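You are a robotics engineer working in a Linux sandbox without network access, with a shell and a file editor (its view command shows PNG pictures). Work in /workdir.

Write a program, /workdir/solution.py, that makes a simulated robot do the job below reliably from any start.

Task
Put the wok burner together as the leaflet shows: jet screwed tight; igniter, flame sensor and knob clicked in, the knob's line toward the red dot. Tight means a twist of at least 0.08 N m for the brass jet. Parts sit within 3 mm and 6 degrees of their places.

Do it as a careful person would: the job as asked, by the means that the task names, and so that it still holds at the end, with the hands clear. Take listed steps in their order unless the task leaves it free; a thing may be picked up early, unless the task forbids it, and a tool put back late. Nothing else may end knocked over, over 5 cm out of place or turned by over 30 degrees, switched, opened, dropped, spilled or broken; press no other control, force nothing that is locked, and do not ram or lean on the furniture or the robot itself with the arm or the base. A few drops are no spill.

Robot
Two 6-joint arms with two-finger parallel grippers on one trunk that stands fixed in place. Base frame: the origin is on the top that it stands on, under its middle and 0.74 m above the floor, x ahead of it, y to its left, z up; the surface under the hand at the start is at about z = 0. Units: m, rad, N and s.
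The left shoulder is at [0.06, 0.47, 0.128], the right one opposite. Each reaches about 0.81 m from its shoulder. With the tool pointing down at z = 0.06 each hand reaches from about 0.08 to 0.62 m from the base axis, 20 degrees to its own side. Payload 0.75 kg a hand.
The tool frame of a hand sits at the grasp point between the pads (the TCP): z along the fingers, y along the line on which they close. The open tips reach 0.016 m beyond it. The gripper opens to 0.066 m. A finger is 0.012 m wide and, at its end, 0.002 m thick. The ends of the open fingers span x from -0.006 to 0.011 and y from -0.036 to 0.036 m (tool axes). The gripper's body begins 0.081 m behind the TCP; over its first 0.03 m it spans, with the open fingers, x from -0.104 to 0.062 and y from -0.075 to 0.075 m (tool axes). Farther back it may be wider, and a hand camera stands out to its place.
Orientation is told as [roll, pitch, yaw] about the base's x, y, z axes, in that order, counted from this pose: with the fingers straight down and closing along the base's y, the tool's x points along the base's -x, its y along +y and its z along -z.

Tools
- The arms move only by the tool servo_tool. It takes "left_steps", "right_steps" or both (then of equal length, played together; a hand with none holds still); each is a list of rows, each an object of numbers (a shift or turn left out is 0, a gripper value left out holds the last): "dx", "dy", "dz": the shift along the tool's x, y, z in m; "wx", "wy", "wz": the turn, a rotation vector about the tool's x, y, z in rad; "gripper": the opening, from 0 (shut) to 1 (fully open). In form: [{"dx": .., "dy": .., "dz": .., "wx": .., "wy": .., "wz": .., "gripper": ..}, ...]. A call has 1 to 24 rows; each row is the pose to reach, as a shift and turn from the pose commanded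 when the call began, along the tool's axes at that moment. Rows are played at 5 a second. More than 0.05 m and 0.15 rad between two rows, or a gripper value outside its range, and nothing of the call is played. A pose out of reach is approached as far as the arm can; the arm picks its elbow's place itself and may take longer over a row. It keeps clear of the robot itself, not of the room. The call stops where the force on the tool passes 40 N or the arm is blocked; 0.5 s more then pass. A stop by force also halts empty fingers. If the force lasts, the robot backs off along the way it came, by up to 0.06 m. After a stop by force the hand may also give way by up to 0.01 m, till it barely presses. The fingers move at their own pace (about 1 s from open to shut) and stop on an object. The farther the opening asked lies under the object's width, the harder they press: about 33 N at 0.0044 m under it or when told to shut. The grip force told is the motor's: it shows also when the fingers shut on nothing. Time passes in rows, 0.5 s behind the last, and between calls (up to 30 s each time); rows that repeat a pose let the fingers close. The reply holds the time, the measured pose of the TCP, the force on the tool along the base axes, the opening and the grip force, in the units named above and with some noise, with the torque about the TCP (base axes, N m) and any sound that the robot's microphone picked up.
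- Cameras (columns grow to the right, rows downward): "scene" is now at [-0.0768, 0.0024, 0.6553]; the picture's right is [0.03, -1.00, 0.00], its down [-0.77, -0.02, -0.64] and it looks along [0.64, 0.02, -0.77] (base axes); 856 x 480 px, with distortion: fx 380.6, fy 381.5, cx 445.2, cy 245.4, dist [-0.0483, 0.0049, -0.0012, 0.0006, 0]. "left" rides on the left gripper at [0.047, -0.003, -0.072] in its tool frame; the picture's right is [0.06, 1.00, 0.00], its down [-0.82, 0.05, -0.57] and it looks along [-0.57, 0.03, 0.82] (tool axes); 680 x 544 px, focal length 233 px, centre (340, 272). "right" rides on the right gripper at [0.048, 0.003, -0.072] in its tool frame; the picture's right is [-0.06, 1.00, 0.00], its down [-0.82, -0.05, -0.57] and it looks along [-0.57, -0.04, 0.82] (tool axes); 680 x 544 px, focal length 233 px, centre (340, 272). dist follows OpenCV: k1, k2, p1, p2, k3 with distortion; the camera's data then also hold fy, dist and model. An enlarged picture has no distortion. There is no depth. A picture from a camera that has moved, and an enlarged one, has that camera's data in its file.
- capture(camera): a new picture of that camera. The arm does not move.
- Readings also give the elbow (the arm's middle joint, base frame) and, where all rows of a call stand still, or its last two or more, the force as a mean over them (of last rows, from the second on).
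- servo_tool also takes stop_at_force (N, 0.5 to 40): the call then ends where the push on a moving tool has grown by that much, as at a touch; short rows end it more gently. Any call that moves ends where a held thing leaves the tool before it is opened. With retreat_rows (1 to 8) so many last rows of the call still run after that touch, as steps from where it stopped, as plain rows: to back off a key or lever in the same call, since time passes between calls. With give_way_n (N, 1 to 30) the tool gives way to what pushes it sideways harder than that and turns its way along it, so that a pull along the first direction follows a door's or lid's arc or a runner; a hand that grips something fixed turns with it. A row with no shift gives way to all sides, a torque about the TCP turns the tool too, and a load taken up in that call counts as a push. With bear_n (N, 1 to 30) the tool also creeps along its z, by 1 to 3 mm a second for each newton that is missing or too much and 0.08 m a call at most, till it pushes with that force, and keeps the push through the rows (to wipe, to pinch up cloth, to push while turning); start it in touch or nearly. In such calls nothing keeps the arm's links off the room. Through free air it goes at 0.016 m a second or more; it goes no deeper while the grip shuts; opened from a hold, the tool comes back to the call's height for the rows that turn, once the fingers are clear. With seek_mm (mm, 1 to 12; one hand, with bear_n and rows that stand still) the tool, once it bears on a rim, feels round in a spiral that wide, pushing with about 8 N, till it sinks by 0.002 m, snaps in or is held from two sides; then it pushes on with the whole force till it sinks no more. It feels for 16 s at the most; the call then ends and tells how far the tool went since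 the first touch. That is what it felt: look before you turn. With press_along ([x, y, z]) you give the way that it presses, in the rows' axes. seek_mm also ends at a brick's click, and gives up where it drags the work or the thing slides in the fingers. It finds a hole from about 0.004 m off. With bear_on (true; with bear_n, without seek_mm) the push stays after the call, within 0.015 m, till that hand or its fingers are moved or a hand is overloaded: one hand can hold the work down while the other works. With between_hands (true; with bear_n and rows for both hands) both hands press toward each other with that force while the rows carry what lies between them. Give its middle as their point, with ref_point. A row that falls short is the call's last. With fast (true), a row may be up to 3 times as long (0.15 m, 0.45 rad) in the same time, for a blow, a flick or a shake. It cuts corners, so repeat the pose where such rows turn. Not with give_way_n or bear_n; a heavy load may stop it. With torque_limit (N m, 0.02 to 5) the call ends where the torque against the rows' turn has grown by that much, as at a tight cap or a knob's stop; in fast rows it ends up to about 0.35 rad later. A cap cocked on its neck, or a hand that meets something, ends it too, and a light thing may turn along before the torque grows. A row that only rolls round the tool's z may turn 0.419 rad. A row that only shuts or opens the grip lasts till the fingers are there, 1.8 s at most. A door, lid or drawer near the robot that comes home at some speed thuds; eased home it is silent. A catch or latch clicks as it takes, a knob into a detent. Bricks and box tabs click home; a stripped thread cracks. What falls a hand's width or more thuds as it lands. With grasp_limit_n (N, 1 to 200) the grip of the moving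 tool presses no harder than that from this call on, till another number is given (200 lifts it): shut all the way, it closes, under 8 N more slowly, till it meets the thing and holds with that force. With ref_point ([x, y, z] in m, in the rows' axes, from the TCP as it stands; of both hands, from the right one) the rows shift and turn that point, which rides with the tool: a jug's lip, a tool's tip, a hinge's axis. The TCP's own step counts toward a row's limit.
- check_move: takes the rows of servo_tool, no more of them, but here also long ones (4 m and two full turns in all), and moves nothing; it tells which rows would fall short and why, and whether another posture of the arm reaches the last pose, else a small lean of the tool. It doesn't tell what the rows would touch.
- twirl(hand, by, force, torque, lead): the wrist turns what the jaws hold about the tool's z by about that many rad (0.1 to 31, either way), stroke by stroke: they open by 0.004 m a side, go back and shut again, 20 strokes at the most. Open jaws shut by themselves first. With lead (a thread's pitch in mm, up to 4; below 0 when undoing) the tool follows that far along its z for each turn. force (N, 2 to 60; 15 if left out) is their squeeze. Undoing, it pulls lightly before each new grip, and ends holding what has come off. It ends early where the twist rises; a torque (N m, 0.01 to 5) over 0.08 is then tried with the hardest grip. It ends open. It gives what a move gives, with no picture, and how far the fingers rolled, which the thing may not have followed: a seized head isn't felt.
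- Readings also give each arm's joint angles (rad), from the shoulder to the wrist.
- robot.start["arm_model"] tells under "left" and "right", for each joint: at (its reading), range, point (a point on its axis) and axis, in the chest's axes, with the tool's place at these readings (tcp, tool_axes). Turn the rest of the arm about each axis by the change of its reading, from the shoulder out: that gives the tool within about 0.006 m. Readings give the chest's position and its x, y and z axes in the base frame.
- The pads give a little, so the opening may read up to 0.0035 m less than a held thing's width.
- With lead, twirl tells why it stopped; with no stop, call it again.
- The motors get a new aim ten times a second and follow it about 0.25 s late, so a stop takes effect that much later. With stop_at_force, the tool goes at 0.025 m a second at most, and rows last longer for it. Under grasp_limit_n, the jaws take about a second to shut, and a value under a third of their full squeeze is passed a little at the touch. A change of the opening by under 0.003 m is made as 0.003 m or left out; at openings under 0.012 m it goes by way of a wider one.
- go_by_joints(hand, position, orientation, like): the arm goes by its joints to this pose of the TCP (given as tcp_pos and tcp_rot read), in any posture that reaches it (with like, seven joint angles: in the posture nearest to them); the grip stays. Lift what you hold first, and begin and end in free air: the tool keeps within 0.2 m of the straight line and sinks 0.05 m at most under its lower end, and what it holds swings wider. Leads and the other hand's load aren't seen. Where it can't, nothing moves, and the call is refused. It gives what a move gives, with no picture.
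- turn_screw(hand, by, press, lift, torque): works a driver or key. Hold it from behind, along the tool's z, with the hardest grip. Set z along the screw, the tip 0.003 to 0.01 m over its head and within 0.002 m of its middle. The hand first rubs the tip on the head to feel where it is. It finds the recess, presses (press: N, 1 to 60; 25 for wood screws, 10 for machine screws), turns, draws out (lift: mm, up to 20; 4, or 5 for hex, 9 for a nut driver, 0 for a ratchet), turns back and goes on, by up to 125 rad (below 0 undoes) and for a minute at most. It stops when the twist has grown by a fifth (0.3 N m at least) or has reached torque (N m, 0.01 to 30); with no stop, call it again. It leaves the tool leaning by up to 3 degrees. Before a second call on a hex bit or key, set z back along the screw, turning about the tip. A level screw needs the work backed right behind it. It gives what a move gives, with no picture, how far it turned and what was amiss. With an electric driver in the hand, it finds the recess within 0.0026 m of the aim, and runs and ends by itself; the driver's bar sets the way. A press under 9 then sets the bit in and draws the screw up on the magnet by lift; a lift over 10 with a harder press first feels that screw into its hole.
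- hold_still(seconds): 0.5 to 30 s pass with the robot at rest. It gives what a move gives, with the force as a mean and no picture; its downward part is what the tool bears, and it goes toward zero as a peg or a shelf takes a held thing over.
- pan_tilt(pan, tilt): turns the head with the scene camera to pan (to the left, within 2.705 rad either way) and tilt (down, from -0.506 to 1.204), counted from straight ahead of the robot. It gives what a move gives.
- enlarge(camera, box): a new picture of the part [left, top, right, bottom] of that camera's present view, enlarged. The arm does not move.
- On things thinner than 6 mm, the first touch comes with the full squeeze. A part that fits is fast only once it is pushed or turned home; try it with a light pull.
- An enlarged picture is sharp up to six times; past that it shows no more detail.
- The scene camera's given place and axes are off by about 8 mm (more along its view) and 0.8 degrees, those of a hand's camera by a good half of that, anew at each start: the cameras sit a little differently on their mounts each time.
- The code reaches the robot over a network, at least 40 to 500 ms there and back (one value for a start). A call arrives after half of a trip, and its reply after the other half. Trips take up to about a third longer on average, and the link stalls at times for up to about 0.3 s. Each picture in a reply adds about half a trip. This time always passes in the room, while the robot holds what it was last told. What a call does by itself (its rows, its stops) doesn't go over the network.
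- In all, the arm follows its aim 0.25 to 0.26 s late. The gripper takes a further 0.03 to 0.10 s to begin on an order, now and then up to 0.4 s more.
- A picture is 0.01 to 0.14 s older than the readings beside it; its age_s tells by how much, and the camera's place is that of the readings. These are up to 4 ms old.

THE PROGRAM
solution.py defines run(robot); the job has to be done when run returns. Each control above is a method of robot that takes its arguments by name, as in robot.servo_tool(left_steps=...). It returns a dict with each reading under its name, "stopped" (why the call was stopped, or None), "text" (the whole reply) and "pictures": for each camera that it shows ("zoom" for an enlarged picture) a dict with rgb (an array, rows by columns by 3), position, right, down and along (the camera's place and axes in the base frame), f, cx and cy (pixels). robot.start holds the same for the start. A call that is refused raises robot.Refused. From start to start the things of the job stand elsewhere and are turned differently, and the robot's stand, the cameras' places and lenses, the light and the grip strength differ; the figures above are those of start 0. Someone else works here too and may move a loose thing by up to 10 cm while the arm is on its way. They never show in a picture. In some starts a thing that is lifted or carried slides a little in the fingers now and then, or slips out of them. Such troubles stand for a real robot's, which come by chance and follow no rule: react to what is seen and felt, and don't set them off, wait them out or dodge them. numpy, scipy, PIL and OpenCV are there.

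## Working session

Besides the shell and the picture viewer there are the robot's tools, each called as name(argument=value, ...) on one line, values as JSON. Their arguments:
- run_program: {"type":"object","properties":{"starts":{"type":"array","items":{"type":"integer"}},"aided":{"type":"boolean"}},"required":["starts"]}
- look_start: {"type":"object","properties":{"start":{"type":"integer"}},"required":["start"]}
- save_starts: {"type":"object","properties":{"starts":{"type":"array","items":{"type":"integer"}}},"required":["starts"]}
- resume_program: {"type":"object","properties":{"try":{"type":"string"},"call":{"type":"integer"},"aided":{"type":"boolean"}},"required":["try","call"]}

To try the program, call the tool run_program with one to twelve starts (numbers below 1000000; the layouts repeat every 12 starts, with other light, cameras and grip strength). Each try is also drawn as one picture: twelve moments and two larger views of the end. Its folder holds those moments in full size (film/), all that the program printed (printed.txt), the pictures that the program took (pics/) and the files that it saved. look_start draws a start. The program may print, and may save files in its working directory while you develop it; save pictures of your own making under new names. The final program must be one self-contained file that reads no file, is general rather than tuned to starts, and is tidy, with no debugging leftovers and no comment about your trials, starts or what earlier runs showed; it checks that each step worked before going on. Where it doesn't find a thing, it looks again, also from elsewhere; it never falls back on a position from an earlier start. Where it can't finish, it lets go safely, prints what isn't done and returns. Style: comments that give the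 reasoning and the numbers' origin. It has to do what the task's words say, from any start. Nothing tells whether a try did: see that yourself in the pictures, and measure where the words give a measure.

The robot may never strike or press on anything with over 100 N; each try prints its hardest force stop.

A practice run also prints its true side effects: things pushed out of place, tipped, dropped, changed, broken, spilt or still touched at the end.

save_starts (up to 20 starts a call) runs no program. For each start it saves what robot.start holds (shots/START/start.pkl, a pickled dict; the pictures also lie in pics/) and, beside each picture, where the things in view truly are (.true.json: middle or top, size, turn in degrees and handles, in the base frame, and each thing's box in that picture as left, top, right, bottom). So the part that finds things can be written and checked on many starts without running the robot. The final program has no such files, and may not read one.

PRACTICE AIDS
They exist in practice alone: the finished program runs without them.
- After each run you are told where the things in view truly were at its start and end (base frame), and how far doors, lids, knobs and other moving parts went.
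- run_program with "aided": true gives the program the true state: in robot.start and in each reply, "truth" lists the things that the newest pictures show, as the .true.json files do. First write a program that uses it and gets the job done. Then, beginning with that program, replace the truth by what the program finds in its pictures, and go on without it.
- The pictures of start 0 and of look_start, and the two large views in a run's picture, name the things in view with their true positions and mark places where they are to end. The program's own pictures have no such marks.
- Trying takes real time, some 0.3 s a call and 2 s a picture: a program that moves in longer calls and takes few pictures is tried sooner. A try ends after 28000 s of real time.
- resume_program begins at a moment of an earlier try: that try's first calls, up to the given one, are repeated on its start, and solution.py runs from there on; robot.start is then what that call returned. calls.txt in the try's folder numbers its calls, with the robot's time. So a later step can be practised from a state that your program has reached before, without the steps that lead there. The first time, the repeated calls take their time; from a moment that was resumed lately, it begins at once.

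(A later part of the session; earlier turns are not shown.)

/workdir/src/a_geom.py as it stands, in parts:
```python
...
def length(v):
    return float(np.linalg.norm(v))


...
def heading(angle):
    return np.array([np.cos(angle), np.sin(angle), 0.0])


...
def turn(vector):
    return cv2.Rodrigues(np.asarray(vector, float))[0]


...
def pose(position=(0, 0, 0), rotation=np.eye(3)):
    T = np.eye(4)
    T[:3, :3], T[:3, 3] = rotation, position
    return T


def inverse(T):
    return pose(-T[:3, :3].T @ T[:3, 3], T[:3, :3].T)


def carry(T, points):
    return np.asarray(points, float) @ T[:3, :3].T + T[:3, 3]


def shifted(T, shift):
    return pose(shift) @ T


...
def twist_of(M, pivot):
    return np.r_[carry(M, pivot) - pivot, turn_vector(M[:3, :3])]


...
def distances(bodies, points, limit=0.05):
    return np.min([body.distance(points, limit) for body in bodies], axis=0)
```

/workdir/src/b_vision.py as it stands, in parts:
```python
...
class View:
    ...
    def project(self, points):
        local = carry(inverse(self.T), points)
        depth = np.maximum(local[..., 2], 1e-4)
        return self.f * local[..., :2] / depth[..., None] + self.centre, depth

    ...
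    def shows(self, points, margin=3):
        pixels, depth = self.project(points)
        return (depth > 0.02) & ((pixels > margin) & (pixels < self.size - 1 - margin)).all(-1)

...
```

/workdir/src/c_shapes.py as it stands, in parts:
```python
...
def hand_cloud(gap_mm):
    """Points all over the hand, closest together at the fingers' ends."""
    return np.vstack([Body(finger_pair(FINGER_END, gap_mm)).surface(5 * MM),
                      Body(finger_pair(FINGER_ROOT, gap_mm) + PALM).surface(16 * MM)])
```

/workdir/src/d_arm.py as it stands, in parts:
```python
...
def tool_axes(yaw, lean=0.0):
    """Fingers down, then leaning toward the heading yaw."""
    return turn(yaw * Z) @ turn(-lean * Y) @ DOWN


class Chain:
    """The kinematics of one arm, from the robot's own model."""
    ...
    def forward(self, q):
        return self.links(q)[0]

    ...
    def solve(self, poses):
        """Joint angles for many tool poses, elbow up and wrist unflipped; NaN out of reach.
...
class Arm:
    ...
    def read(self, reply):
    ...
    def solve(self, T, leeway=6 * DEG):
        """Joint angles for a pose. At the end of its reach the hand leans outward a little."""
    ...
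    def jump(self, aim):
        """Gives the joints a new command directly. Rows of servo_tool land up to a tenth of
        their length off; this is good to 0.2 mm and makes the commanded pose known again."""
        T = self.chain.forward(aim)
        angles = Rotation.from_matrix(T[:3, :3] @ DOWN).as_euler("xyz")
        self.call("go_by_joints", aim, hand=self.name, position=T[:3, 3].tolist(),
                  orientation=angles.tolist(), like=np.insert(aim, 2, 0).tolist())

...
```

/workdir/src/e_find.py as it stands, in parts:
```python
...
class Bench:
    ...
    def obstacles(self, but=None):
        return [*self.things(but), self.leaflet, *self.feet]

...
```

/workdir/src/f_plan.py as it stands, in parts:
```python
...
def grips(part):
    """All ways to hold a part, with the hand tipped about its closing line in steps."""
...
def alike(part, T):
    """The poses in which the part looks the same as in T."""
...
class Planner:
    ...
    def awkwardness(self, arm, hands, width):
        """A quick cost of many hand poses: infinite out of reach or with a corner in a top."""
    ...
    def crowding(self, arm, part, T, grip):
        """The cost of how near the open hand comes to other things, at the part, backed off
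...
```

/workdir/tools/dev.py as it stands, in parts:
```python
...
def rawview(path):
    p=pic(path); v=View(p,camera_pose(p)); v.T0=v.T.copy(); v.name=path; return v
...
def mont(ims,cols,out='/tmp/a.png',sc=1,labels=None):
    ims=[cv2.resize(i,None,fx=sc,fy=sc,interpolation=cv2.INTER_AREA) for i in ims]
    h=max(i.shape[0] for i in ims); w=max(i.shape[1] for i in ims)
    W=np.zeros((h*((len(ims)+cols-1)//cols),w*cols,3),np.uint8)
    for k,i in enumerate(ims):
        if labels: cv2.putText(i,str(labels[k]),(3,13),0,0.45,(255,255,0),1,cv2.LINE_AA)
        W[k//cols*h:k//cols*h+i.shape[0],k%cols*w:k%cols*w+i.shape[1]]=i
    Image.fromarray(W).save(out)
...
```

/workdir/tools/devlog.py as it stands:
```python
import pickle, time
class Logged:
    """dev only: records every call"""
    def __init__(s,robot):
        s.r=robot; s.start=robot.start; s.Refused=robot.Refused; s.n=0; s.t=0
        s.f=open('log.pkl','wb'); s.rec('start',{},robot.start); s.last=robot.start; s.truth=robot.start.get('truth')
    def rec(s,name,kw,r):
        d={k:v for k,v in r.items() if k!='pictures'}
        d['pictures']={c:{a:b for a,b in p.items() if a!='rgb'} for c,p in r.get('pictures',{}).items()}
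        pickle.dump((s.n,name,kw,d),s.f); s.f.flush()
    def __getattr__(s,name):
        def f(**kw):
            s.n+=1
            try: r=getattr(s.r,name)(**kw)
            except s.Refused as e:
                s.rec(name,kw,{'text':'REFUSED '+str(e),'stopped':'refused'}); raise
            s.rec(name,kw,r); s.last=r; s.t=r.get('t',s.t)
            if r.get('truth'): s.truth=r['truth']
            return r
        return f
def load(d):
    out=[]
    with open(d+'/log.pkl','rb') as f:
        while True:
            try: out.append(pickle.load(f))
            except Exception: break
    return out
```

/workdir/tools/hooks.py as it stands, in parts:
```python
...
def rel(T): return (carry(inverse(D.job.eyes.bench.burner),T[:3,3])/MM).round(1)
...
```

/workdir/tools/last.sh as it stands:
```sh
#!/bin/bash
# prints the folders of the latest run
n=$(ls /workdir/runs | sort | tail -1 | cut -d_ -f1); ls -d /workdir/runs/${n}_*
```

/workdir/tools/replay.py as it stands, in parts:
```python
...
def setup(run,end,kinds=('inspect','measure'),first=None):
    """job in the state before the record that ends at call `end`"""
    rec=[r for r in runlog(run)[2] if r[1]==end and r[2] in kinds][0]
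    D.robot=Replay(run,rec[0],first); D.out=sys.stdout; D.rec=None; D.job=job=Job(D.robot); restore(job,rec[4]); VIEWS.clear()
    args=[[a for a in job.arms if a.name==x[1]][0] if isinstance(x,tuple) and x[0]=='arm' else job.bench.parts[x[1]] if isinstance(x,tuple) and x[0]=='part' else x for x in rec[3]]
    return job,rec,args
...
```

View /tmp/a.png

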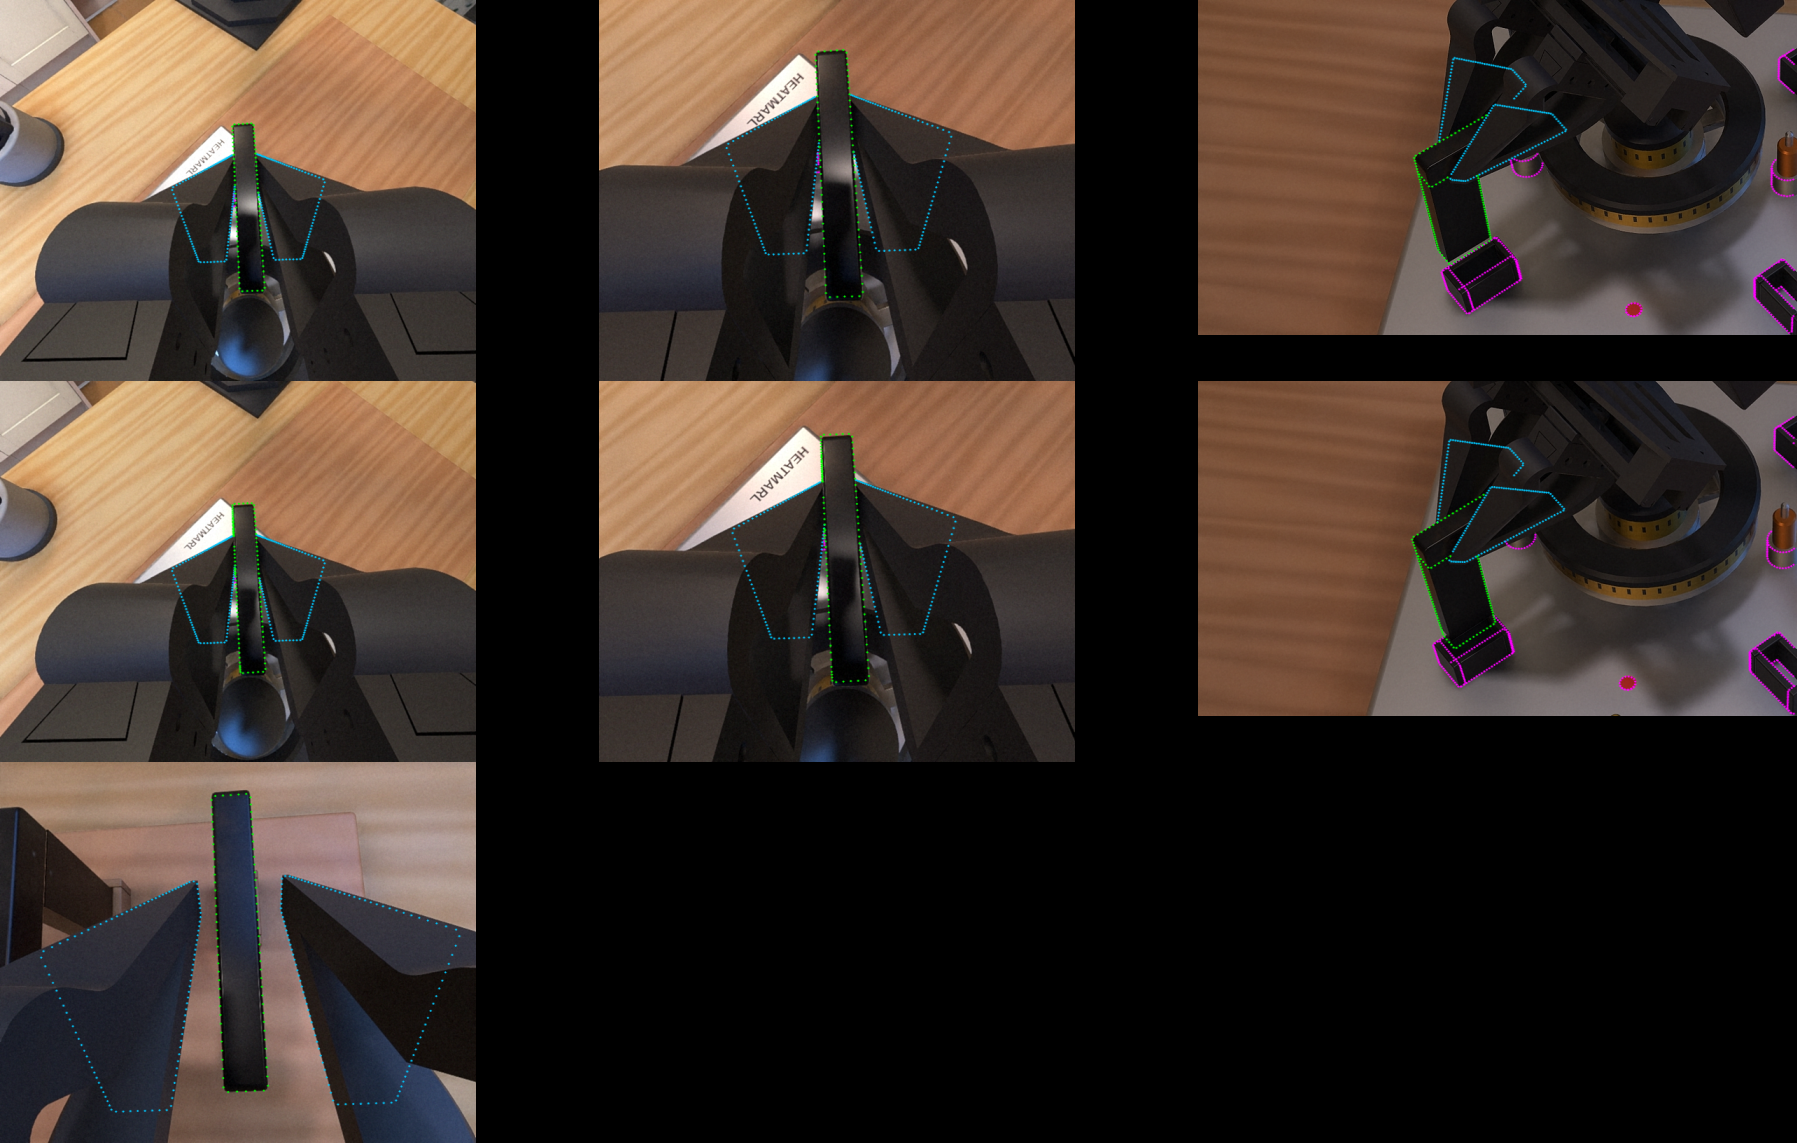

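```bash
cd /workdir; python3 - <<'EOF'
exec(open('/workdir/tools/dev.py').read())
np.set_printoptions(precision=3)
L=load('/workdir/runs/021_start127')
print(L[0][3]['arm_model']['right']['range'])
for n in list(range(538,546))+list(range(561,577)):
    _,name,kw,r=L[n]
    if name=='go_by_joints': like=np.array(kw['like'])
    else: print(n,like,(np.array(r['right_joint angles'])-like)*1000)
print(L[561][3]['text'])
EOF
python3 tools/replay.py 021_start125 146 148 151 266| cut -c1-200
```

```text
[[-3.05433, 3.05433], [-1.81514, 1.22173], [0.0, 0.0], [0.03491, 3.10669], [-3.05433, 3.05433], [-1.8326, 2.19911], [-3.05433, 3.05433]]
539 [ 0.664 -0.071  0.     2.378 -1.357  0.482 -1.334] [-3.874 26.891  0.    -1.305  3.64  -6.442 -5.306]
541 [ 0.647 -0.009  0.     2.357 -1.394  0.463 -1.298] [ 3.667  2.394  0.     9.895  8.042  5.328 -8.939]
543 [ 0.663 -0.069  0.     2.377 -1.357  0.483 -1.333] [-2.101 31.559  0.    -1.678 -6.3   -2.637  7.88 ]
545 [ 0.647 -0.01   0.     2.36  -1.394  0.463 -1.298] [ 2.284  1.296  0.    12.327 -1.261  3.46   6.049]
562 [0.986 0.985 0.    0.351 0.712 1.432 1.847] [ -0.253  56.939   0.     -4.029 -10.381   5.623   1.154]
564 [0.995 1.044 0.    0.331 0.703 1.45  1.861] [-1.83  21.333  0.    -4.665 -6.939  4.371  3.283]
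566 [0.986 0.986 0.    0.351 0.713 1.432 1.849] [  1.902  45.404   0.     30.509  -9.506 -10.356  -7.523]
568 [0.994 1.04  0.    0.328 0.704 1.449 1.861] [ -3.351  14.361   0.     29.923   1.028 -10.845  -8.712]
570 [0.986 0.981 0.    0.336 0.708 1.436 1.852] [  2.25   68.366   0.    -30.582  -9.589  17.826  14.197]
572 [0.994 1.044 0.    0.343 0.702 1.44  1.854] [ -4.06   20.766   0.    -10.503  -1.505   8.791   1.461]
574 [0.986 0.988 0.    0.351 0.709 1.432 1.848] [  1.794  47.344   0.     12.307 -12.935  -3.713  -0.305]
576 [0.994 1.043 0.    0.331 0.701 1.449 1.86 ] [ -2.69    1.14    0.     44.17   -4.592 -15.597 -13.332]
t: 627.1
left_tcp_pos: [0.2415, 0.5516, 0.3386]
left_tcp_rot: [0.019, 0.011, 0.0]
left_ft_force: [6.7, 1.6, 4.9]
left_torque: [0.07, -0.23, 0.01]
left_width: 0.0322
left_gripper_force: 0.0
left_joint angles: [-0.4, -0.452, 0.0, 1.632, -0.023, 1.965, -0.41]
left_elbow: [-0.0118, 0.44, 0.4238]
right_tcp_pos: [0.3043, 0.1321, 0.1325]
right_tcp_rot: [0.113, 0.752, -0.806]
right_ft_force: [7.4, 11.3, -4.1]
right_torque: [-0.17, -0.07, 0.01]
right_width: 0.0096
right_gripper_force: 31.8
right_joint angles: [0.988, 1.042, 0.0, 0.363, 0.698, 1.433, 1.848]
right_elbow: [0.219, -0.2289, 0.2282]
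chest position: [0.0002, -0.0001, 0.128]
chest axes: [[1.0, 0.0, 0.0], [0.0, 1.0, 0.0], [0.0, 0.0, 1.0]]
head pan, tilt: [0.0, 0.951]
 146     0    seen_at right [0.  0.  1.5 0.  0.  0. ] left [ 0.  -0.1  1.1  0.  -0.  -0. ]
 146     0 inspect right igniter at [-198.7 -191.9  -51.8] tilt 87.2 yaw -152.4 ERR [ 0.4 -0.2  0.1] tilt 87/90 0.54/150 0.47/153 0.54/152 0.67/153 0.47/157 0.54/153 (0.6s) 
 148     0    seen_at right [ 0.  0. -0.  0.  0.  0.] left [ 0.  0. -0.  0.  0.  0.]
 148     0 inspect right igniter at [-199.2 -192.   -49.8] tilt 92.1 yaw 32.0 ERR [-0.1 -0.3  0.4] tilt 92/90 0.56/155 0.47/158 (0.1s) 
 151     0    seen_at right [0.  0.  0.8 0.  0.  0. ] left [-0.  -0.1  0.6  0.   0.  -0. ]
 151     0 inspect right igniter at [-198.8 -191.6  -52. ] tilt 87.0 yaw -147.8 ERR [0.4 0.1 0. ] tilt 87/90 0.69/153 0.53/155 (0.1s) 
 266     0    seen_at right [0.  0.  2.3 0.  0.  0. ] left [-0.1  0.2  1.4  0.  -0.  -0. ]
 266     0 inspect right flame sensor at [-168.1 -445.7  -51.4] tilt 89.3 yaw -99.3 ERR [ 0.2 -0.9 -0. ] tilt 89/90 0.64/153 0.43/121 (0.1s) 
```

View /tmp/a.png

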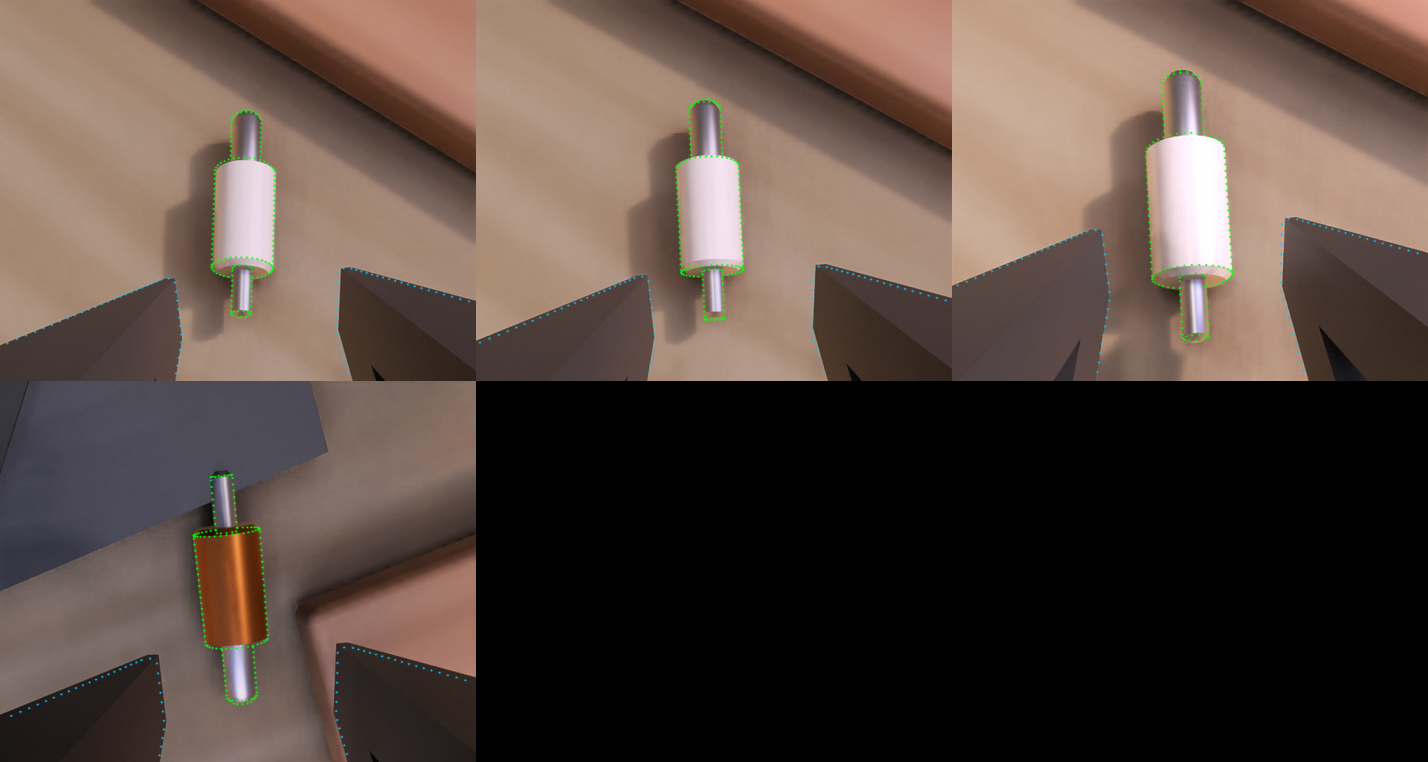

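```bash
cd /workdir; grep -A16 survey runs/021_start130/out.txt | head -18| cut -c1-100; cat > /tmp/t.py <<'EOF'
__name__='x'; exec(open('/workdir/tools/replay.py').read())
job,rec,args=setup('021_start130',137,('take',))
part=args[0]; P=job.planner; b=job.bench
print(rel(part.T),rel(pose(part.centre)),part.T[:3,2])
for p in b.parts: print(p.name,rel(pose(p.centre)))
arm=job.arms[1]
T=alike(part,part.T)[0]
for g in grips(part):
    H=T@g.G
    c=P.awkwardness(arm,H[None],g.width)[0]
    if np.isfinite(c):
        cloud=hand_cloud(24); pts=carry(H,cloud)
        print(round(np.arctan2(-g.G[2,0],-g.G[2,2])/DEG),round(g.cost,2),round(c,2),P.crowding(arm,part,T,g),distances([b.tops],pts).min()/MM,distances(b.obstacles(part),pts).min()/MM)
EOF
python3 /tmp/t.py
```

```text
  10     6 survey 
      jet ERR [-1.3  0.7  0.4] tilt 6/0
      igniter ERR [-0.1  0.7 -0.3] tilt 90/90
      flame sensor ERR [-0.8  1.1  0.6] tilt 87/90
      mixing tube ERR [ 0.1  0.8 -0.1] tilt 0/0
      burner head ERR [-0.4  0.1 -0.1] tilt 0/0
      flame ring ERR [-0.5  0.5 -0.6] tilt 0/0
      cover ring ERR [-0.   0.4  0.1] tilt 0/0
      crown ERR [-0.4  0.6 -0.2] tilt 0/0
      centre disc ERR [-0.  -0.2  0.1] tilt 1/0
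      pan support ERR [ 0.2  0.6 -0.4] tilt 0/0
      pan support ERR [-0.4  0.6 -0.4] tilt 0/0
      pan support ERR [-0.1  0.5 -0.4] tilt 0/0
      pan support ERR [ 0.2  0.5 -0.4] tilt 0/0
      bezel ERR [-0.3  0.8 -0.3] tilt 0/0
      knob ERR [0.1 1.2 0.6] tilt 1/0
 0.72/116 0.74/277 0.70/190 0.46/193 0.35/194 0.32/195 (9.8s) 
[-185.8 -288.8  -51.3] [-193.2 -269.7  -51.3] [-0.32  0.95  0.  ]
jet [ 0.1  0.1 12.3]
igniter [-193.2 -269.7  -51.3]
flame sensor [-156.8 -451.   -50.4]
mixing tube [-169.   167.8  -32.1]
burner head [ 57.9 214.9 -33.1]
flame ring [ 99.1 385.  -38.6]
cover ring [-62.1 400.7 -38.9]
crown [ -47.1 -200.   -36.2]
centre disc [  -5.4 -285.2  -37.9]
pan support [  83.2 -370.1   -6.4]
pan support [  83.2 -310.1   -6.4]
pan support [  83.2 -250.1   -6.4]
pan support [  83.2 -190.1   -6.4]
bezel [ -42.2 -374.8  -34.3]
knob [-204.  -400.6  -45.4]
-128 0.0 0.68 inf -5.413255903487755 3.4325089178744848
-128 0.3 0.66 inf -5.218903055940804 3.435692227914314
-128 0.54 0.65 inf -5.038671348359509 3.828408200632221
-120 0.0 0.68 inf -4.900381246193186 9.700660100432216
-120 0.3 0.67 inf -4.541139168667662 10.416557379526196
-120 0.54 0.65 inf -5.275161253092804 11.095998202039327
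-112 0.0 0.61 inf -4.507259245625554 16.741618108894315
-112 0.3 0.59 inf -5.131908780203413 17.62180551147797
-112 0.54 0.57 inf -5.677770279431144 18.38266590601944
-105 0.0 0.29 inf -4.58874285931804 23.8175084175875
-105 0.3 0.28 inf -5.518614640808772 24.796355146308848
-105 0.54 0.27 inf -4.805967209629218 25.26558821546499
-98 0.0 0.14 inf -5.411240417393298 29.981137938657795
-98 0.3 0.14 inf -5.064570776618045 30.579766760200414
-98 0.54 0.14 inf -3.875448802192434 31.102459448473276
-90 0.0 0.12 inf -5.404969131766885 31.853984952966144
-90 0.3 0.12 inf -4.185569337537845 32.40113108883953
-90 0.54 0.12 inf -3.4879692208987234 32.76306162232503
-82 0.0 0.16 inf -4.829819558445664 32.17026539234955
-82 0.3 0.16 inf -3.5661437632177604 32.600001962476036
-82 0.54 0.16 inf -3.5113774398417563 32.98872211601981
-75 0.0 0.22 inf -3.9983991850380747 32.51036326351907
-75 0.3 0.22 inf -3.614465812729728 32.98686628060895
-75 0.54 0.22 inf -3.504206140369559 33.41098333532893
-68 0.0 0.31 inf -3.835277532910436 32.91442285820497
-68 0.3 0.31 inf -3.6304444731848626 33.4347155850937
-68 0.54 0.31 inf -3.4665780254044263 33.8476902906658
-60 0.0 0.44 inf -3.882143123831255 33.524282757701116
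-60 0.3 0.44 inf -3.6138063452726965 33.99148205697041
-60 0.54 0.44 inf -3.399136922425827 34.337405186576405
-52 0.0 0.6 inf -3.8920852926881966 34.07780632545363
-52 0.3 0.6 inf -3.5648361119747505 34.53856797614608
-52 0.54 0.6 inf -3.303036767404038 34.94078268103809
-45 0.0 0.85 inf -3.8649339262155356 34.70954189625131
-45 0.3 0.85 inf -3.48437166755991 35.22290363928886
-45 0.54 0.84 inf -3.1799218606353983 35.60786635968792
-38 0.0 1.14 inf -3.8011535918214823 35.515649989245816
-38 0.3 1.13 inf -3.37378978098099 36.02109133410138
-38 0.54 1.12 inf -2.8646185237886646 36.43950465930404
```

```bash
cd /workdir; ls runs/021_start130/pics | grep png | head -14 | tr '\n' ' '; cat > /tmp/t.py <<'EOF'
exec(open('/workdir/tools/dev.py').read())
ims=[]
import re
for s in range(120,132):
    ds=sorted(glob.glob('/workdir/runs/*_start%d'%s))
    for d in ds[::-1]:
        fs=sorted(glob.glob(d+'/pics/*zoom.png'))
        if len(fs)>=6:
            vs=[rawview(f) for f in fs[:8]]; vs=[v for v in vs if v.eye[2]>.6]
            if len(vs)>=4: break
    x,y=np.mgrid[0.36:0.09:-0.0008,-0.05:-0.5:-0.0008]; P=np.dstack([x,y,0*x+0.003]).astype(np.float32); im=np.zeros(x.shape+(3,),np.uint8)
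    for v in vs:
        u,w=v.project(P)[0].astype(np.float32).transpose(2,0,1); sh=v.shows(P); im[sh]=cv2.remap(v.rgb,u,w,cv2.INTER_LINEAR)[sh]
    ims.append(im)
mont(ims,3,labels=range(12))
EOF
python3 /tmp/t.py
```

```text
000_left.png 000_right.png 000_scene.png 005_scene.png 006_zoom.png 007_zoom.png 008_zoom.png 009_zoom.png 010_zoom.png 011_zoom.png 016_left.png 021_left.png 026_left.png 031_left.png 
```

View /tmp/a.png

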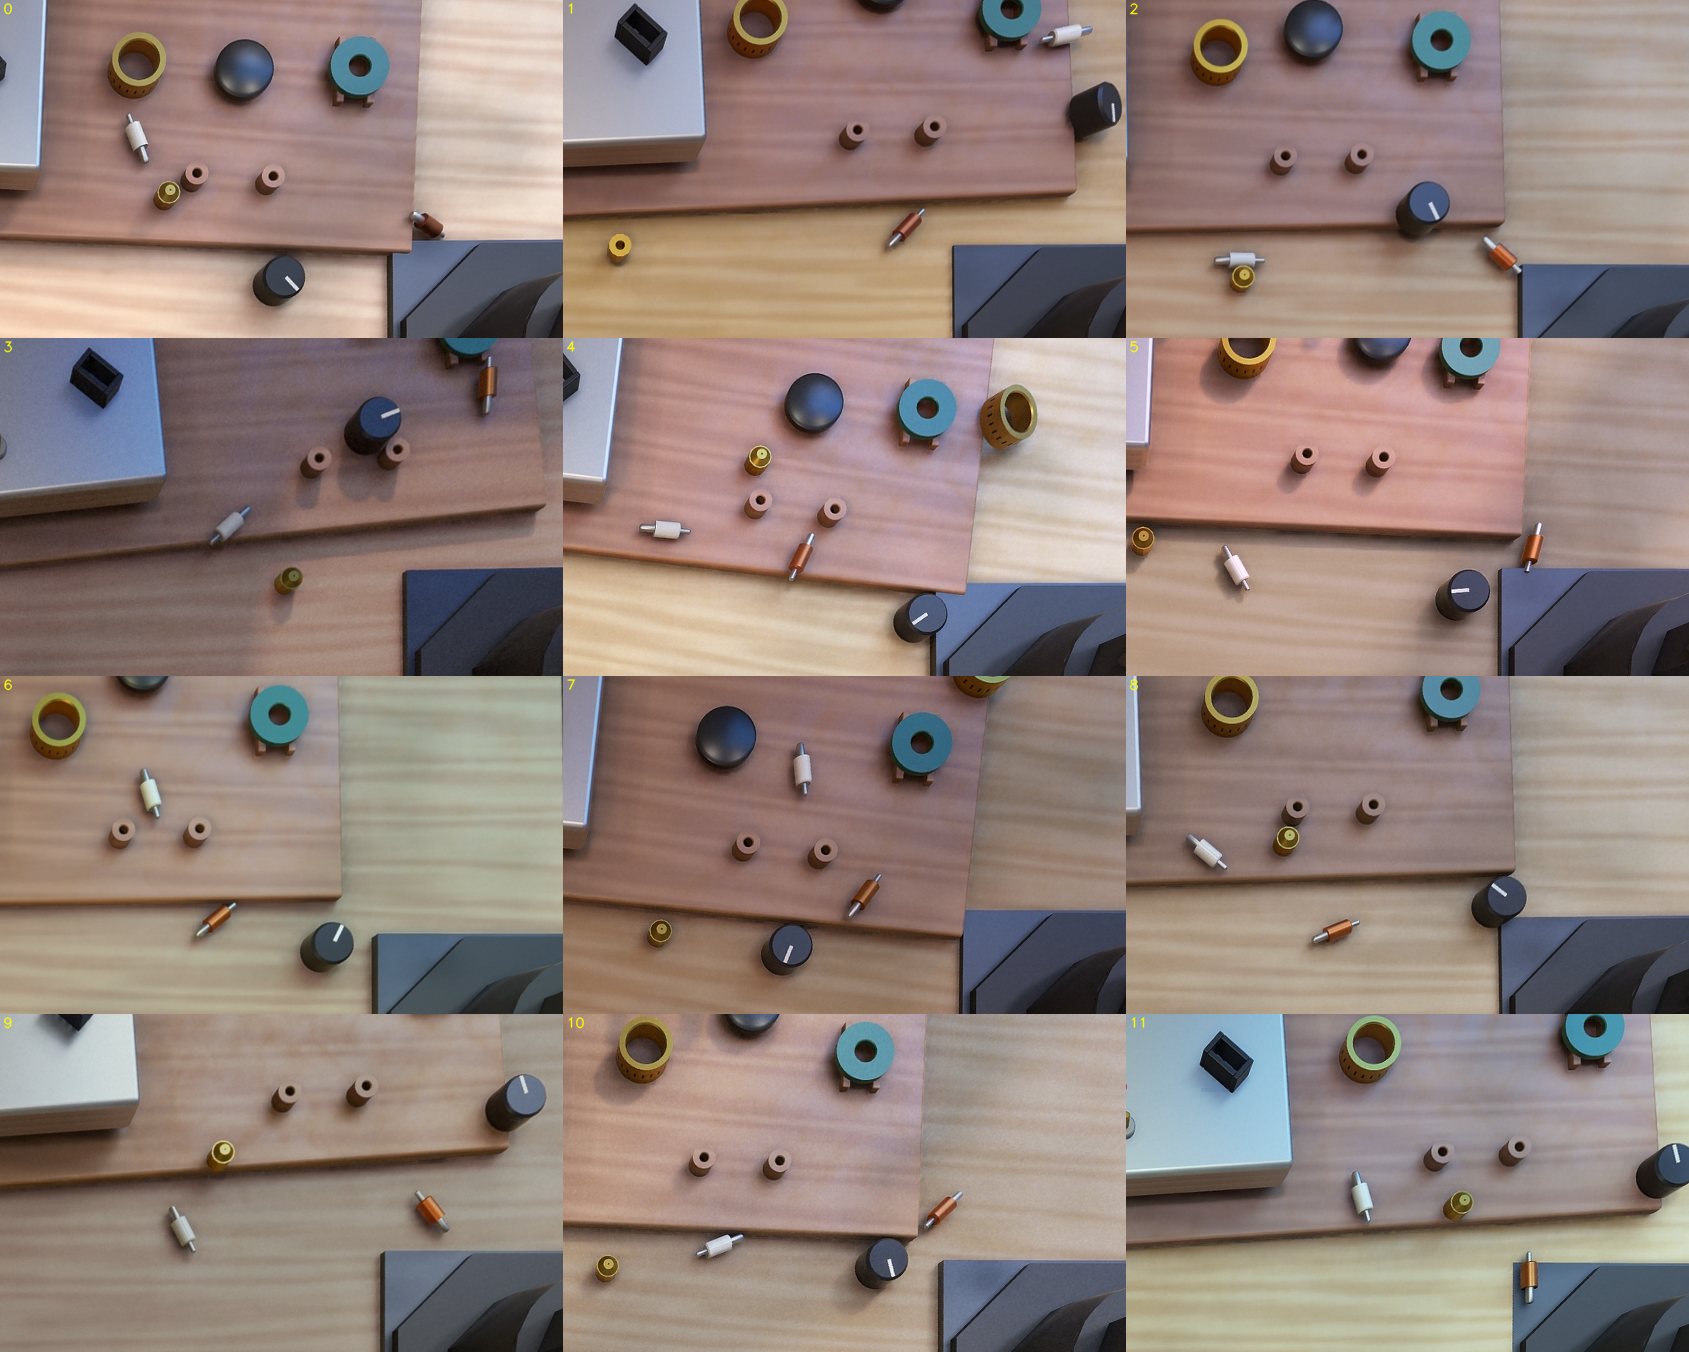

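```bash
cd /workdir; cat > solution.py <<'EOF'
exec(open('/workdir/tools/dev.py').read())
def run(robot):
    arm=Arm(robot,'right'); out=open('out.txt','w'); texts=set()
    home=arm.solve(pose((0.3,-0.47,0.15),tool_axes(0))); arm.jump(home)
    way=-10*DEG
    for r,lean in itertools.product((0.11,0.13,0.15,0.18),(-45,-30,-15,0)):
        line=[]
        for yaw in (0,45,90,135,170):
            T=pose(arm.chain.shoulder*[1,1,0]+r*heading(way)+0.018*Z,tool_axes(way,lean*DEG)@turn(yaw*DEG*Z))@inverse(arm.tips)
            q=arm.chain.solve(T[None])[0]
            if not np.isfinite(q).all(): line.append('nan'); continue
            step=twist_of(inverse(arm.command)@T,np.zeros(3))
            try: t=robot.check_move(right_steps=[dict(zip(("dx","dy","dz","wx","wy","wz"),step.tolist()))])['text']
            except robot.Refused as e: t='REF '+str(e)
            try: arm.jump(q); g='go'; arm.jump(home)
            except Trouble as e: g='NO '+str(e)[14:40]
            print(r,lean,yaw,q.round(2),g,'|',t[:260].replace('\n',' '),file=out,flush=True)
EOF
```

```text
(no output)
```

run_program(starts=[126], aided=true)

```text
start 126: the program ran to its end; ended at 197 s after 206 calls; force stops 0; side effects: none; picture: runs/022_start126/film.png
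truly, at the start (base frame, m): grey mixing tube middle [0.143, 0.23, 0.004], turned 108.0 degrees; grey burner head middle [0.343, 0.323, 0.015], turned -1.0 degrees; large brass flame ring middle [0.508, 0.477, 0.009], turned -125.0 degrees; black cover ring middle [0.306, 0.531, 0.008], turned -164.0 degrees; small brass crown middle [0.328, -0.102, 0.012], turned -89.0 degrees; black centre disc middle [0.379, -0.17, 0.01], turned 30.0 degrees; black pan support arm middle [0.457, -0.09, 0.042], turned 1.0 degrees; black pan support arm middle [0.458, -0.15, 0.042], turned 1.0 degrees; black pan support arm middle [0.459, -0.21, 0.042], turned 1.0 degrees; black pan support arm middle [0.46, -0.27, 0.042], turned 1.0 degrees; green bezel middle [0.335, -0.277, 0.013], turned -89.0 degrees; brass jet middle [0.178, 0.012, -0.001], turned -158.0 degrees; white igniter middle [0.276, -0.177, 0.009], turned -70.0 degrees; copper flame sensor middle [0.18, -0.233, -0.003], turned 129.0 degrees; black control knob middle [0.156, -0.321, 0.002], turned -116.0 degrees; steel burner base middle [0.359, 0.098, 0.035], turned -89.0 degrees
truly, at the end (base frame, m): grey mixing tube middle [0.143, 0.23, 0.004], turned 108.0 degrees; grey burner head middle [0.343, 0.323, 0.015], turned -1.0 degrees; large brass flame ring middle [0.508, 0.477, 0.009], turned -125.0 degrees; black cover ring middle [0.306, 0.531, 0.008], turned -164.0 degrees; small brass crown middle [0.328, -0.102, 0.012], turned -89.0 degrees; black centre disc middle [0.379, -0.17, 0.01], turned 30.0 degrees; black pan support arm middle [0.457, -0.09, 0.042], turned 1.0 degrees; black pan support arm middle [0.458, -0.15, 0.042], turned 1.0 degrees; black pan support arm middle [0.459, -0.21, 0.042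], turned 1.0 degrees; black pan support arm middle [0.46, -0.27, 0.042], turned 1.0 degrees; green bezel middle [0.335, -0.277, 0.013], turned -89.0 degrees; brass jet middle [0.178, 0.012, -0.001], turned -158.0 degrees; white igniter middle [0.276, -0.177, 0.009], turned -70.0 degrees; copper flame sensor middle [0.18, -0.233, -0.003], turned 129.0 degrees; black control knob middle [0.156, -0.321, 0.002], turned -116.0 degrees; steel burner base middle [0.359, 0.098, 0.035], turned -89.0 degrees
```

```bash
cd /workdir; d=$(tools/last.sh); head -3 $d/out.txt; sed 's/refused: it found no way t//' $d/out.txt | awk '{print}' | cut -c1-135
```

```text
0.11 -45 0 [-0.17  0.13  2.42 -0.    1.37 -0.  ] go | every row is in reach
0.11 -45 45 [-0.18  0.13  2.43 -0.01  1.37  0.78] NO refused: it found no way t | right hand would fall short: row 1 (row 1: the arm would meet the robot's body; short by 0.038 m and 0.262 rad; no clear posture reaches the last pose from here)
0.11 -45 90 [-0.19  0.12  2.43 -0.01  1.38  1.56] NO refused: it found no way t | right hand would fall short: row 1 (row 1: the arm would meet the robot's body; short by 0.048 m and 0.489 rad; no clear posture reaches the last pose from here)
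0.11 -45 0 [-0.17  0.13  2.42 -0.    1.37 -0.  ] go | every row is in reach
0.11 -45 45 [-0.18  0.13  2.43 -0.01  1.37  0.78] NO  | right hand would fall short: row 1 (row 1: the arm would meet the robot's body;
0.11 -45 90 [-0.19  0.12  2.43 -0.01  1.38  1.56] NO  | right hand would fall short: row 1 (row 1: the arm would meet the robot's body;
0.11 -45 135 [-0.18  0.11  2.44 -0.01  1.38  2.35] NO  | right hand would fall short: row 1 (row 1: the arm would meet the robot's body
0.11 -45 170 [-0.18  0.1   2.44 -0.    1.38  2.97] go | right hand would fall short: row 1 (row 1: the arm would meet the robot's body;
0.11 -30 0 [-0.17 -0.1   2.55 -0.    1.22 -0.  ] NO  | right hand would fall short: row 1 (row 1: the arm would meet the robot's body; 
0.11 -30 45 [-0.19 -0.11  2.55 -0.01  1.22  0.78] NO  | right hand would fall short: row 1 (row 1: the arm would meet the robot's body;
0.11 -30 90 [-0.19 -0.12  2.56 -0.01  1.23  1.56] NO  | right hand would fall short: row 1 (row 1: the arm would meet the robot's body;
0.11 -30 135 [-0.19 -0.13  2.56 -0.01  1.23  2.35] NO  | right hand would fall short: row 1 (row 1: the arm would meet the robot's body
0.11 -30 170 [-0.18 -0.13  2.57 -0.    1.23  2.96] NO  | right hand would fall short: row 1 (row 1: the arm would meet the robot's body
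0.11 -15 0 [-0.17 -0.36  2.68 -0.    1.08 -0.  ] NO  | right hand would fall short: row 1 (row 1: the arm would meet the robot's body; 
0.11 -15 45 [-0.19 -0.36  2.69 -0.    1.08  0.77] NO  | right hand would fall short: row 1 (row 1: the arm would meet the robot's body;
0.11 -15 90 [-0.2  -0.38  2.69 -0.01  1.09  1.55] NO  | right hand would fall short: row 1 (row 1: the arm would meet the robot's body;
0.11 -15 135 [-0.19 -0.39  2.7  -0.    1.09  2.34] NO  | right hand would fall short: row 1 (row 1: the arm would meet the robot's body
0.11 -15 170 [-0.18 -0.39  2.7  -0.    1.1   2.96] NO  | right hand would fall short: row 1 (row 1: the arm would meet the robot's body
0.11 0 0 [-0.18 -0.65  2.82 -0.    0.97 -0.  ] NO  | right hand would fall short: row 1 (row 1: the arm would meet the robot's body; sh
0.11 0 45 [-0.2  -0.65  2.82 -0.    0.97  0.76] NO  | right hand would fall short: row 1 (row 1: the arm would meet the robot's body; s
0.11 0 90 [-0.21 -0.67  2.83 -0.    0.98  1.54] NO  | right hand would fall short: row 1 (row 1: the arm would meet the robot's body; s
0.11 0 135 [-0.2  -0.68  2.84 -0.    0.98  2.33] NO  | right hand would fall short: row 1 (row 1: the arm would meet the robot's body; 
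0.11 0 170 [-0.18 -0.69  2.84 -0.    0.99  2.96] NO  | right hand would fall short: row 1 (row 1: the arm would meet the robot's body; 
0.13 -45 0 [-0.17  0.18  2.35 -0.    1.4  -0.  ] go | every row is in reach
0.13 -45 45 [-0.18  0.17  2.35 -0.01  1.4   0.78] NO  | right hand would fall short: row 1 (row 1: the arm would meet the robot's body;
0.13 -45 90 [-0.19  0.16  2.36 -0.01  1.4   1.56] NO  | right hand would fall short: row 1 (row 1: the arm would meet the robot's body;
0.13 -45 135 [-0.18  0.15  2.36 -0.01  1.41  2.35] go | every row is in reach
0.13 -45 170 [-0.18  0.15  2.37 -0.    1.41  2.97] go | every row is in reach
0.13 -30 0 [-0.17 -0.04  2.48 -0.    1.23 -0.  ] go | every row is in reach
0.13 -30 45 [-0.19 -0.05  2.48 -0.01  1.23  0.78] NO  | right hand would fall short: row 1 (row 1: the arm would meet the robot's body;
0.13 -30 90 [-0.19 -0.06  2.49 -0.01  1.24  1.56] NO  | right hand would fall short: row 1 (row 1: the arm would meet the robot's body;
0.13 -30 135 [-0.19 -0.07  2.5  -0.01  1.24  2.35] go | right hand would fall short: row 1 (row 1: the arm would meet the robot's body;
0.13 -30 170 [-0.18 -0.07  2.5  -0.    1.24  2.96] go | every row is in reach
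0.13 -15 0 [-0.17 -0.28  2.62 -0.    1.07 -0.  ] go | every row is in reach
0.13 -15 45 [-0.19 -0.29  2.62 -0.    1.07  0.77] NO  | right hand would fall short: row 1 (row 1: the arm would meet the robot's body;
0.13 -15 90 [-0.19 -0.3   2.63 -0.01  1.07  1.55] NO  | right hand would fall short: row 1 (row 1: the arm would meet the robot's body;
0.13 -15 135 [-0.19 -0.31  2.64 -0.    1.08  2.34] NO  | right hand would fall short: row 1 (row 1: the arm would meet the robot's body
0.13 -15 170 [-0.18 -0.32  2.64 -0.    1.08  2.96] go | every row is in reach
0.13 0 0 [-0.18 -0.54  2.77 -0.    0.92 -0.  ] NO  | right hand would fall short: row 1 (row 1: the arm would meet the robot's body; sh
0.13 0 45 [-0.19 -0.55  2.77 -0.    0.92  0.76] NO  | right hand would fall short: row 1 (row 1: the arm would meet the robot's body; s
0.13 0 90 [-0.2  -0.56  2.78 -0.    0.92  1.54] NO  | right hand would fall short: row 1 (row 1: the arm would meet the robot's body; s
0.13 0 135 [-0.19 -0.57  2.79 -0.    0.93  2.34] NO  | right hand would fall short: row 1 (row 1: the arm would meet the robot's body; 
0.13 0 170 [-0.18 -0.58  2.79 -0.    0.93  2.96] NO  | right hand would fall short: row 1 (row 1: the arm would meet the robot's body; 
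0.15 -45 0 [-0.17  0.22  2.28 -0.    1.43 -0.  ] go | every row is in reach
0.15 -45 45 [-0.18  0.22  2.28 -0.01  1.43  0.78] go | every row is in reach
0.15 -45 90 [-0.19  0.21  2.28 -0.01  1.43  1.56] go | every row is in reach
0.15 -45 135 [-0.18  0.2   2.29 -0.01  1.44  2.35] go | every row is in reach
0.15 -45 170 [-0.18  0.2   2.29 -0.    1.44  2.97] go | every row is in reach
0.15 -30 0 [-0.17  0.01  2.41 -0.    1.25 -0.  ] go | every row is in reach
0.15 -30 45 [-0.18  0.01  2.41 -0.01  1.25  0.78] go | every row is in reach
0.15 -30 90 [-0.19 -0.    2.42 -0.01  1.25  1.56] go | every row is in reach
0.15 -30 135 [-0.18 -0.01  2.43 -0.01  1.25  2.35] go | every row is in reach
0.15 -30 170 [-0.18 -0.02  2.43 -0.    1.25  2.96] go | every row is in reach
0.15 -15 0 [-0.17 -0.21  2.56 -0.    1.06 -0.  ] go | every row is in reach
0.15 -15 45 [-0.19 -0.22  2.56 -0.    1.06  0.77] NO  | every row is in reach
0.15 -15 90 [-0.19 -0.23  2.57 -0.01  1.07  1.56] NO  | right hand would fall short: row 1 (row 1: the arm would meet the robot's body;
0.15 -15 135 [-0.19 -0.24  2.57 -0.    1.07  2.35] go | every row is in reach
0.15 -15 170 [-0.18 -0.24  2.58 -0.    1.07  2.96] go | every row is in reach
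0.15 0 0 [-0.17 -0.45  2.71 -0.    0.88 -0.  ] go | every row is in reach
0.15 0 45 [-0.19 -0.46  2.72 -0.    0.88  0.77] NO  | right hand would fall short: row 1 (row 1: the arm would meet the robot's body; s
0.15 0 90 [-0.2  -0.47  2.72 -0.    0.89  1.55] NO  | right hand would fall short: row 1 (row 1: the arm would meet the robot's body; s
0.15 0 135 [-0.19 -0.48  2.73 -0.    0.89  2.34] NO  | right hand would fall short: row 1 (row 1: the arm would meet the robot's body; 
0.15 0 170 [-0.18 -0.48  2.73 -0.    0.89  2.96] go | right hand would fall short: row 1 (row 1: joint 6 at its end (1 is at the should
0.18 -45 0 [-0.17  0.29  2.16 -0.    1.48 -0.  ] go | every row is in reach
0.18 -45 45 [-0.18  0.29  2.16 -0.01  1.48  0.78] go | every row is in reach
0.18 -45 90 [-0.19  0.28  2.17 -0.01  1.48  1.56] go | every row is in reach
0.18 -45 135 [-0.18  0.27  2.17 -0.01  1.48  2.35] go | every row is in reach
0.18 -45 170 [-0.18  0.27  2.18 -0.    1.49  2.97] go | every row is in reach
0.18 -30 0 [-0.17  0.09  2.3  -0.    1.27 -0.  ] go | every row is in reach
0.18 -30 45 [-0.18  0.09  2.31 -0.    1.28  0.78] go | every row is in reach
0.18 -30 90 [-0.19  0.08  2.31 -0.01  1.28  1.56] go | every row is in reach
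0.18 -30 135 [-0.18  0.07  2.32 -0.    1.28  2.35] go | every row is in reach
0.18 -30 170 [-0.18  0.06  2.32 -0.    1.28  2.96] go | every row is in reach
0.18 -15 0 [-0.17 -0.12  2.46 -0.    1.06 -0.  ] go | every row is in reach
0.18 -15 45 [-0.19 -0.12  2.46 -0.    1.07  0.78] go | every row is in reach
0.18 -15 90 [-0.19 -0.13  2.47 -0.    1.07  1.56] go | every row is in reach
0.18 -15 135 [-0.19 -0.14  2.48 -0.    1.07  2.35] go | every row is in reach
0.18 -15 170 [-0.18 -0.15  2.48 -0.    1.07  2.96] go | every row is in reach
0.18 0 0 [-0.17 -0.33  2.62 -0.    0.85 -0.  ] go | every row is in reach
0.18 0 45 [-0.19 -0.34  2.63 -0.    0.85  0.77] go | every row is in reach
0.18 0 90 [-0.19 -0.35  2.64 -0.    0.85  1.55] go | every row is in reach
0.18 0 135 [-0.19 -0.35  2.64 -0.    0.85  2.34] go | every row is in reach
0.18 0 170 [-0.18 -0.36  2.65 -0.    0.85  2.96] go | right hand would fall short: row 1 (row 1: joint 6 at its end (1 is at the should
```

```bash
cd /workdir; cat > /tmp/t.py <<'EOF'
exec(open('/workdir/tools/dev.py').read())
from scipy.optimize import minimize, differential_evolution
data=[]
for d in ('022_start126','021_start120','021_start125'):
    L=load('/workdir/runs/'+d); ch=Chain(L[0][3],'right')
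    for n,name,kw,r in L:
        if name=='go_by_joints' and kw['hand']=='right':
            T=ch.forward(np.array(kw['like'])[JOINTS])@pose((3.6*MM,0,15*MM))
            if length((T[:3,3]-ch.shoulder)[:2])<0.2: data.append((shifted(T,-ch.shoulder*[1,1,0]),r['stopped']!='refused',d,n))
print(len(data),ch.shoulder,ch.points[0])
ok=np.array([d[1] for d in data])
cl=hand_cloud(66)
def rmin(T,pts,top): 
    p=carry(T,pts); return np.hypot((np.hypot(p[:,0],p[:,1])-0.075).clip(0),(p[:,2]-top).clip(0)).min()+min(np.hypot(p[:,0],p[:,1]).min()-0.075,0)
for nm,pts in (('all',cl),('nocam',cl[cl[:,0]>-55*MM]),('rail',cl[(cl[:,0]>-35*MM)&(cl[:,0]<30*MM)&(cl[:,2]>-.125)])):
  for top in (0.06,0.09,0.12,0.168):
    v=np.array([rmin(d[0],pts,top) for d in data])/MM
    print(nm,top,'ok min',np.sort(v[ok])[:6].round(),'no max',np.sort(v[~ok])[-6:].round(), v[~ok][-5:].round())
EOF
python3 /tmp/t.py
```

```text
Traceback (most recent call last):
  File "/tmp/t.py", line 5, in <module>
    L=load('/workdir/runs/'+d); ch=Chain(L[0][3],'right')
  File "/workdir/tools/devlog.py", line 23, in load
    with open(d+'/log.pkl','rb') as f:
         ~~~~^^^^^^^^^^^^^^^^^^^
FileNotFoundError: [Errno 2] No such file or directory: '/workdir/runs/022_start126/log.pkl'
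```

```bash
cd /workdir; python3 - <<'EOF'
s=open('/tmp/t.py').read()
s=s.replace("('022_start126','021","('021").replace("print(len(data)","""for l in open('/workdir/runs/022_start126/out.txt'):
    r,lean,yaw=map(float,l.split()[:3]); way=-10*DEG
    data.append((pose(r*heading(way)+0.018*Z,tool_axes(way,lean*DEG)@turn(yaw*DEG*Z)),'] go' in l,r,lean,yaw))
print(len(data)""").replace("v[~ok][-5:]","v[~ok][:5]")
open('/tmp/t.py','w').write(s)
EOF
python3 /tmp/t.py
```

```text
89 [ 0.06 -0.47  0.13] [ 0.06 -0.47  0.08]
all 0.06 ok min [11. 18. 32. 33. 35. 36.] no max [31. 33. 36. 37. 38. 44.] [25. 30. 31. 11. 10.]
all 0.09 ok min [-1. 14. 15. 23. 25. 29.] no max [31. 31. 32. 32. 33. 37.] [22. 22. 22. 10. 10.]
all 0.12 ok min [-31.  -2.  -1.  13.  15.  19.] no max [25. 27. 31. 32. 33. 37.] [22. 19. 20. 10. 10.]
all 0.168 ok min [-35. -24.  -5.  -4.  13.  13.] no max [25. 26. 31. 32. 33. 37.] [22. 19. 19. 10. 10.]
nocam 0.06 ok min [32. 33. 35. 36. 36. 37.] no max [31. 33. 36. 37. 38. 44.] [25. 30. 31. 11. 10.]
nocam 0.09 ok min [14. 23. 25. 30. 32. 32.] no max [31. 31. 32. 32. 33. 37.] [22. 22. 22. 10. 10.]
nocam 0.12 ok min [13. 15. 19. 21. 25. 29.] no max [27. 31. 31. 32. 33. 37.] [22. 19. 20. 10. 10.]
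nocam 0.168 ok min [13. 15. 16. 19. 25. 29.] no max [26. 31. 31. 32. 33. 37.] [22. 19. 19. 10. 10.]
rail 0.06 ok min [32. 33. 35. 36. 37. 39.] no max [35. 36. 37. 38. 38. 44.] [25. 30. 31. 11. 10.]
rail 0.09 ok min [25. 30. 32. 32. 32. 36.] no max [32. 32. 33. 33. 36. 37.] [22. 22. 22. 10. 10.]
rail 0.12 ok min [19. 25. 29. 30. 31. 31.] no max [31. 31. 32. 33. 36. 37.] [22. 19. 20. 10. 10.]
rail 0.168 ok min [19. 25. 29. 29. 31. 31.] no max [31. 31. 32. 33. 36. 37.] [22. 19. 19. 10. 10.]
```

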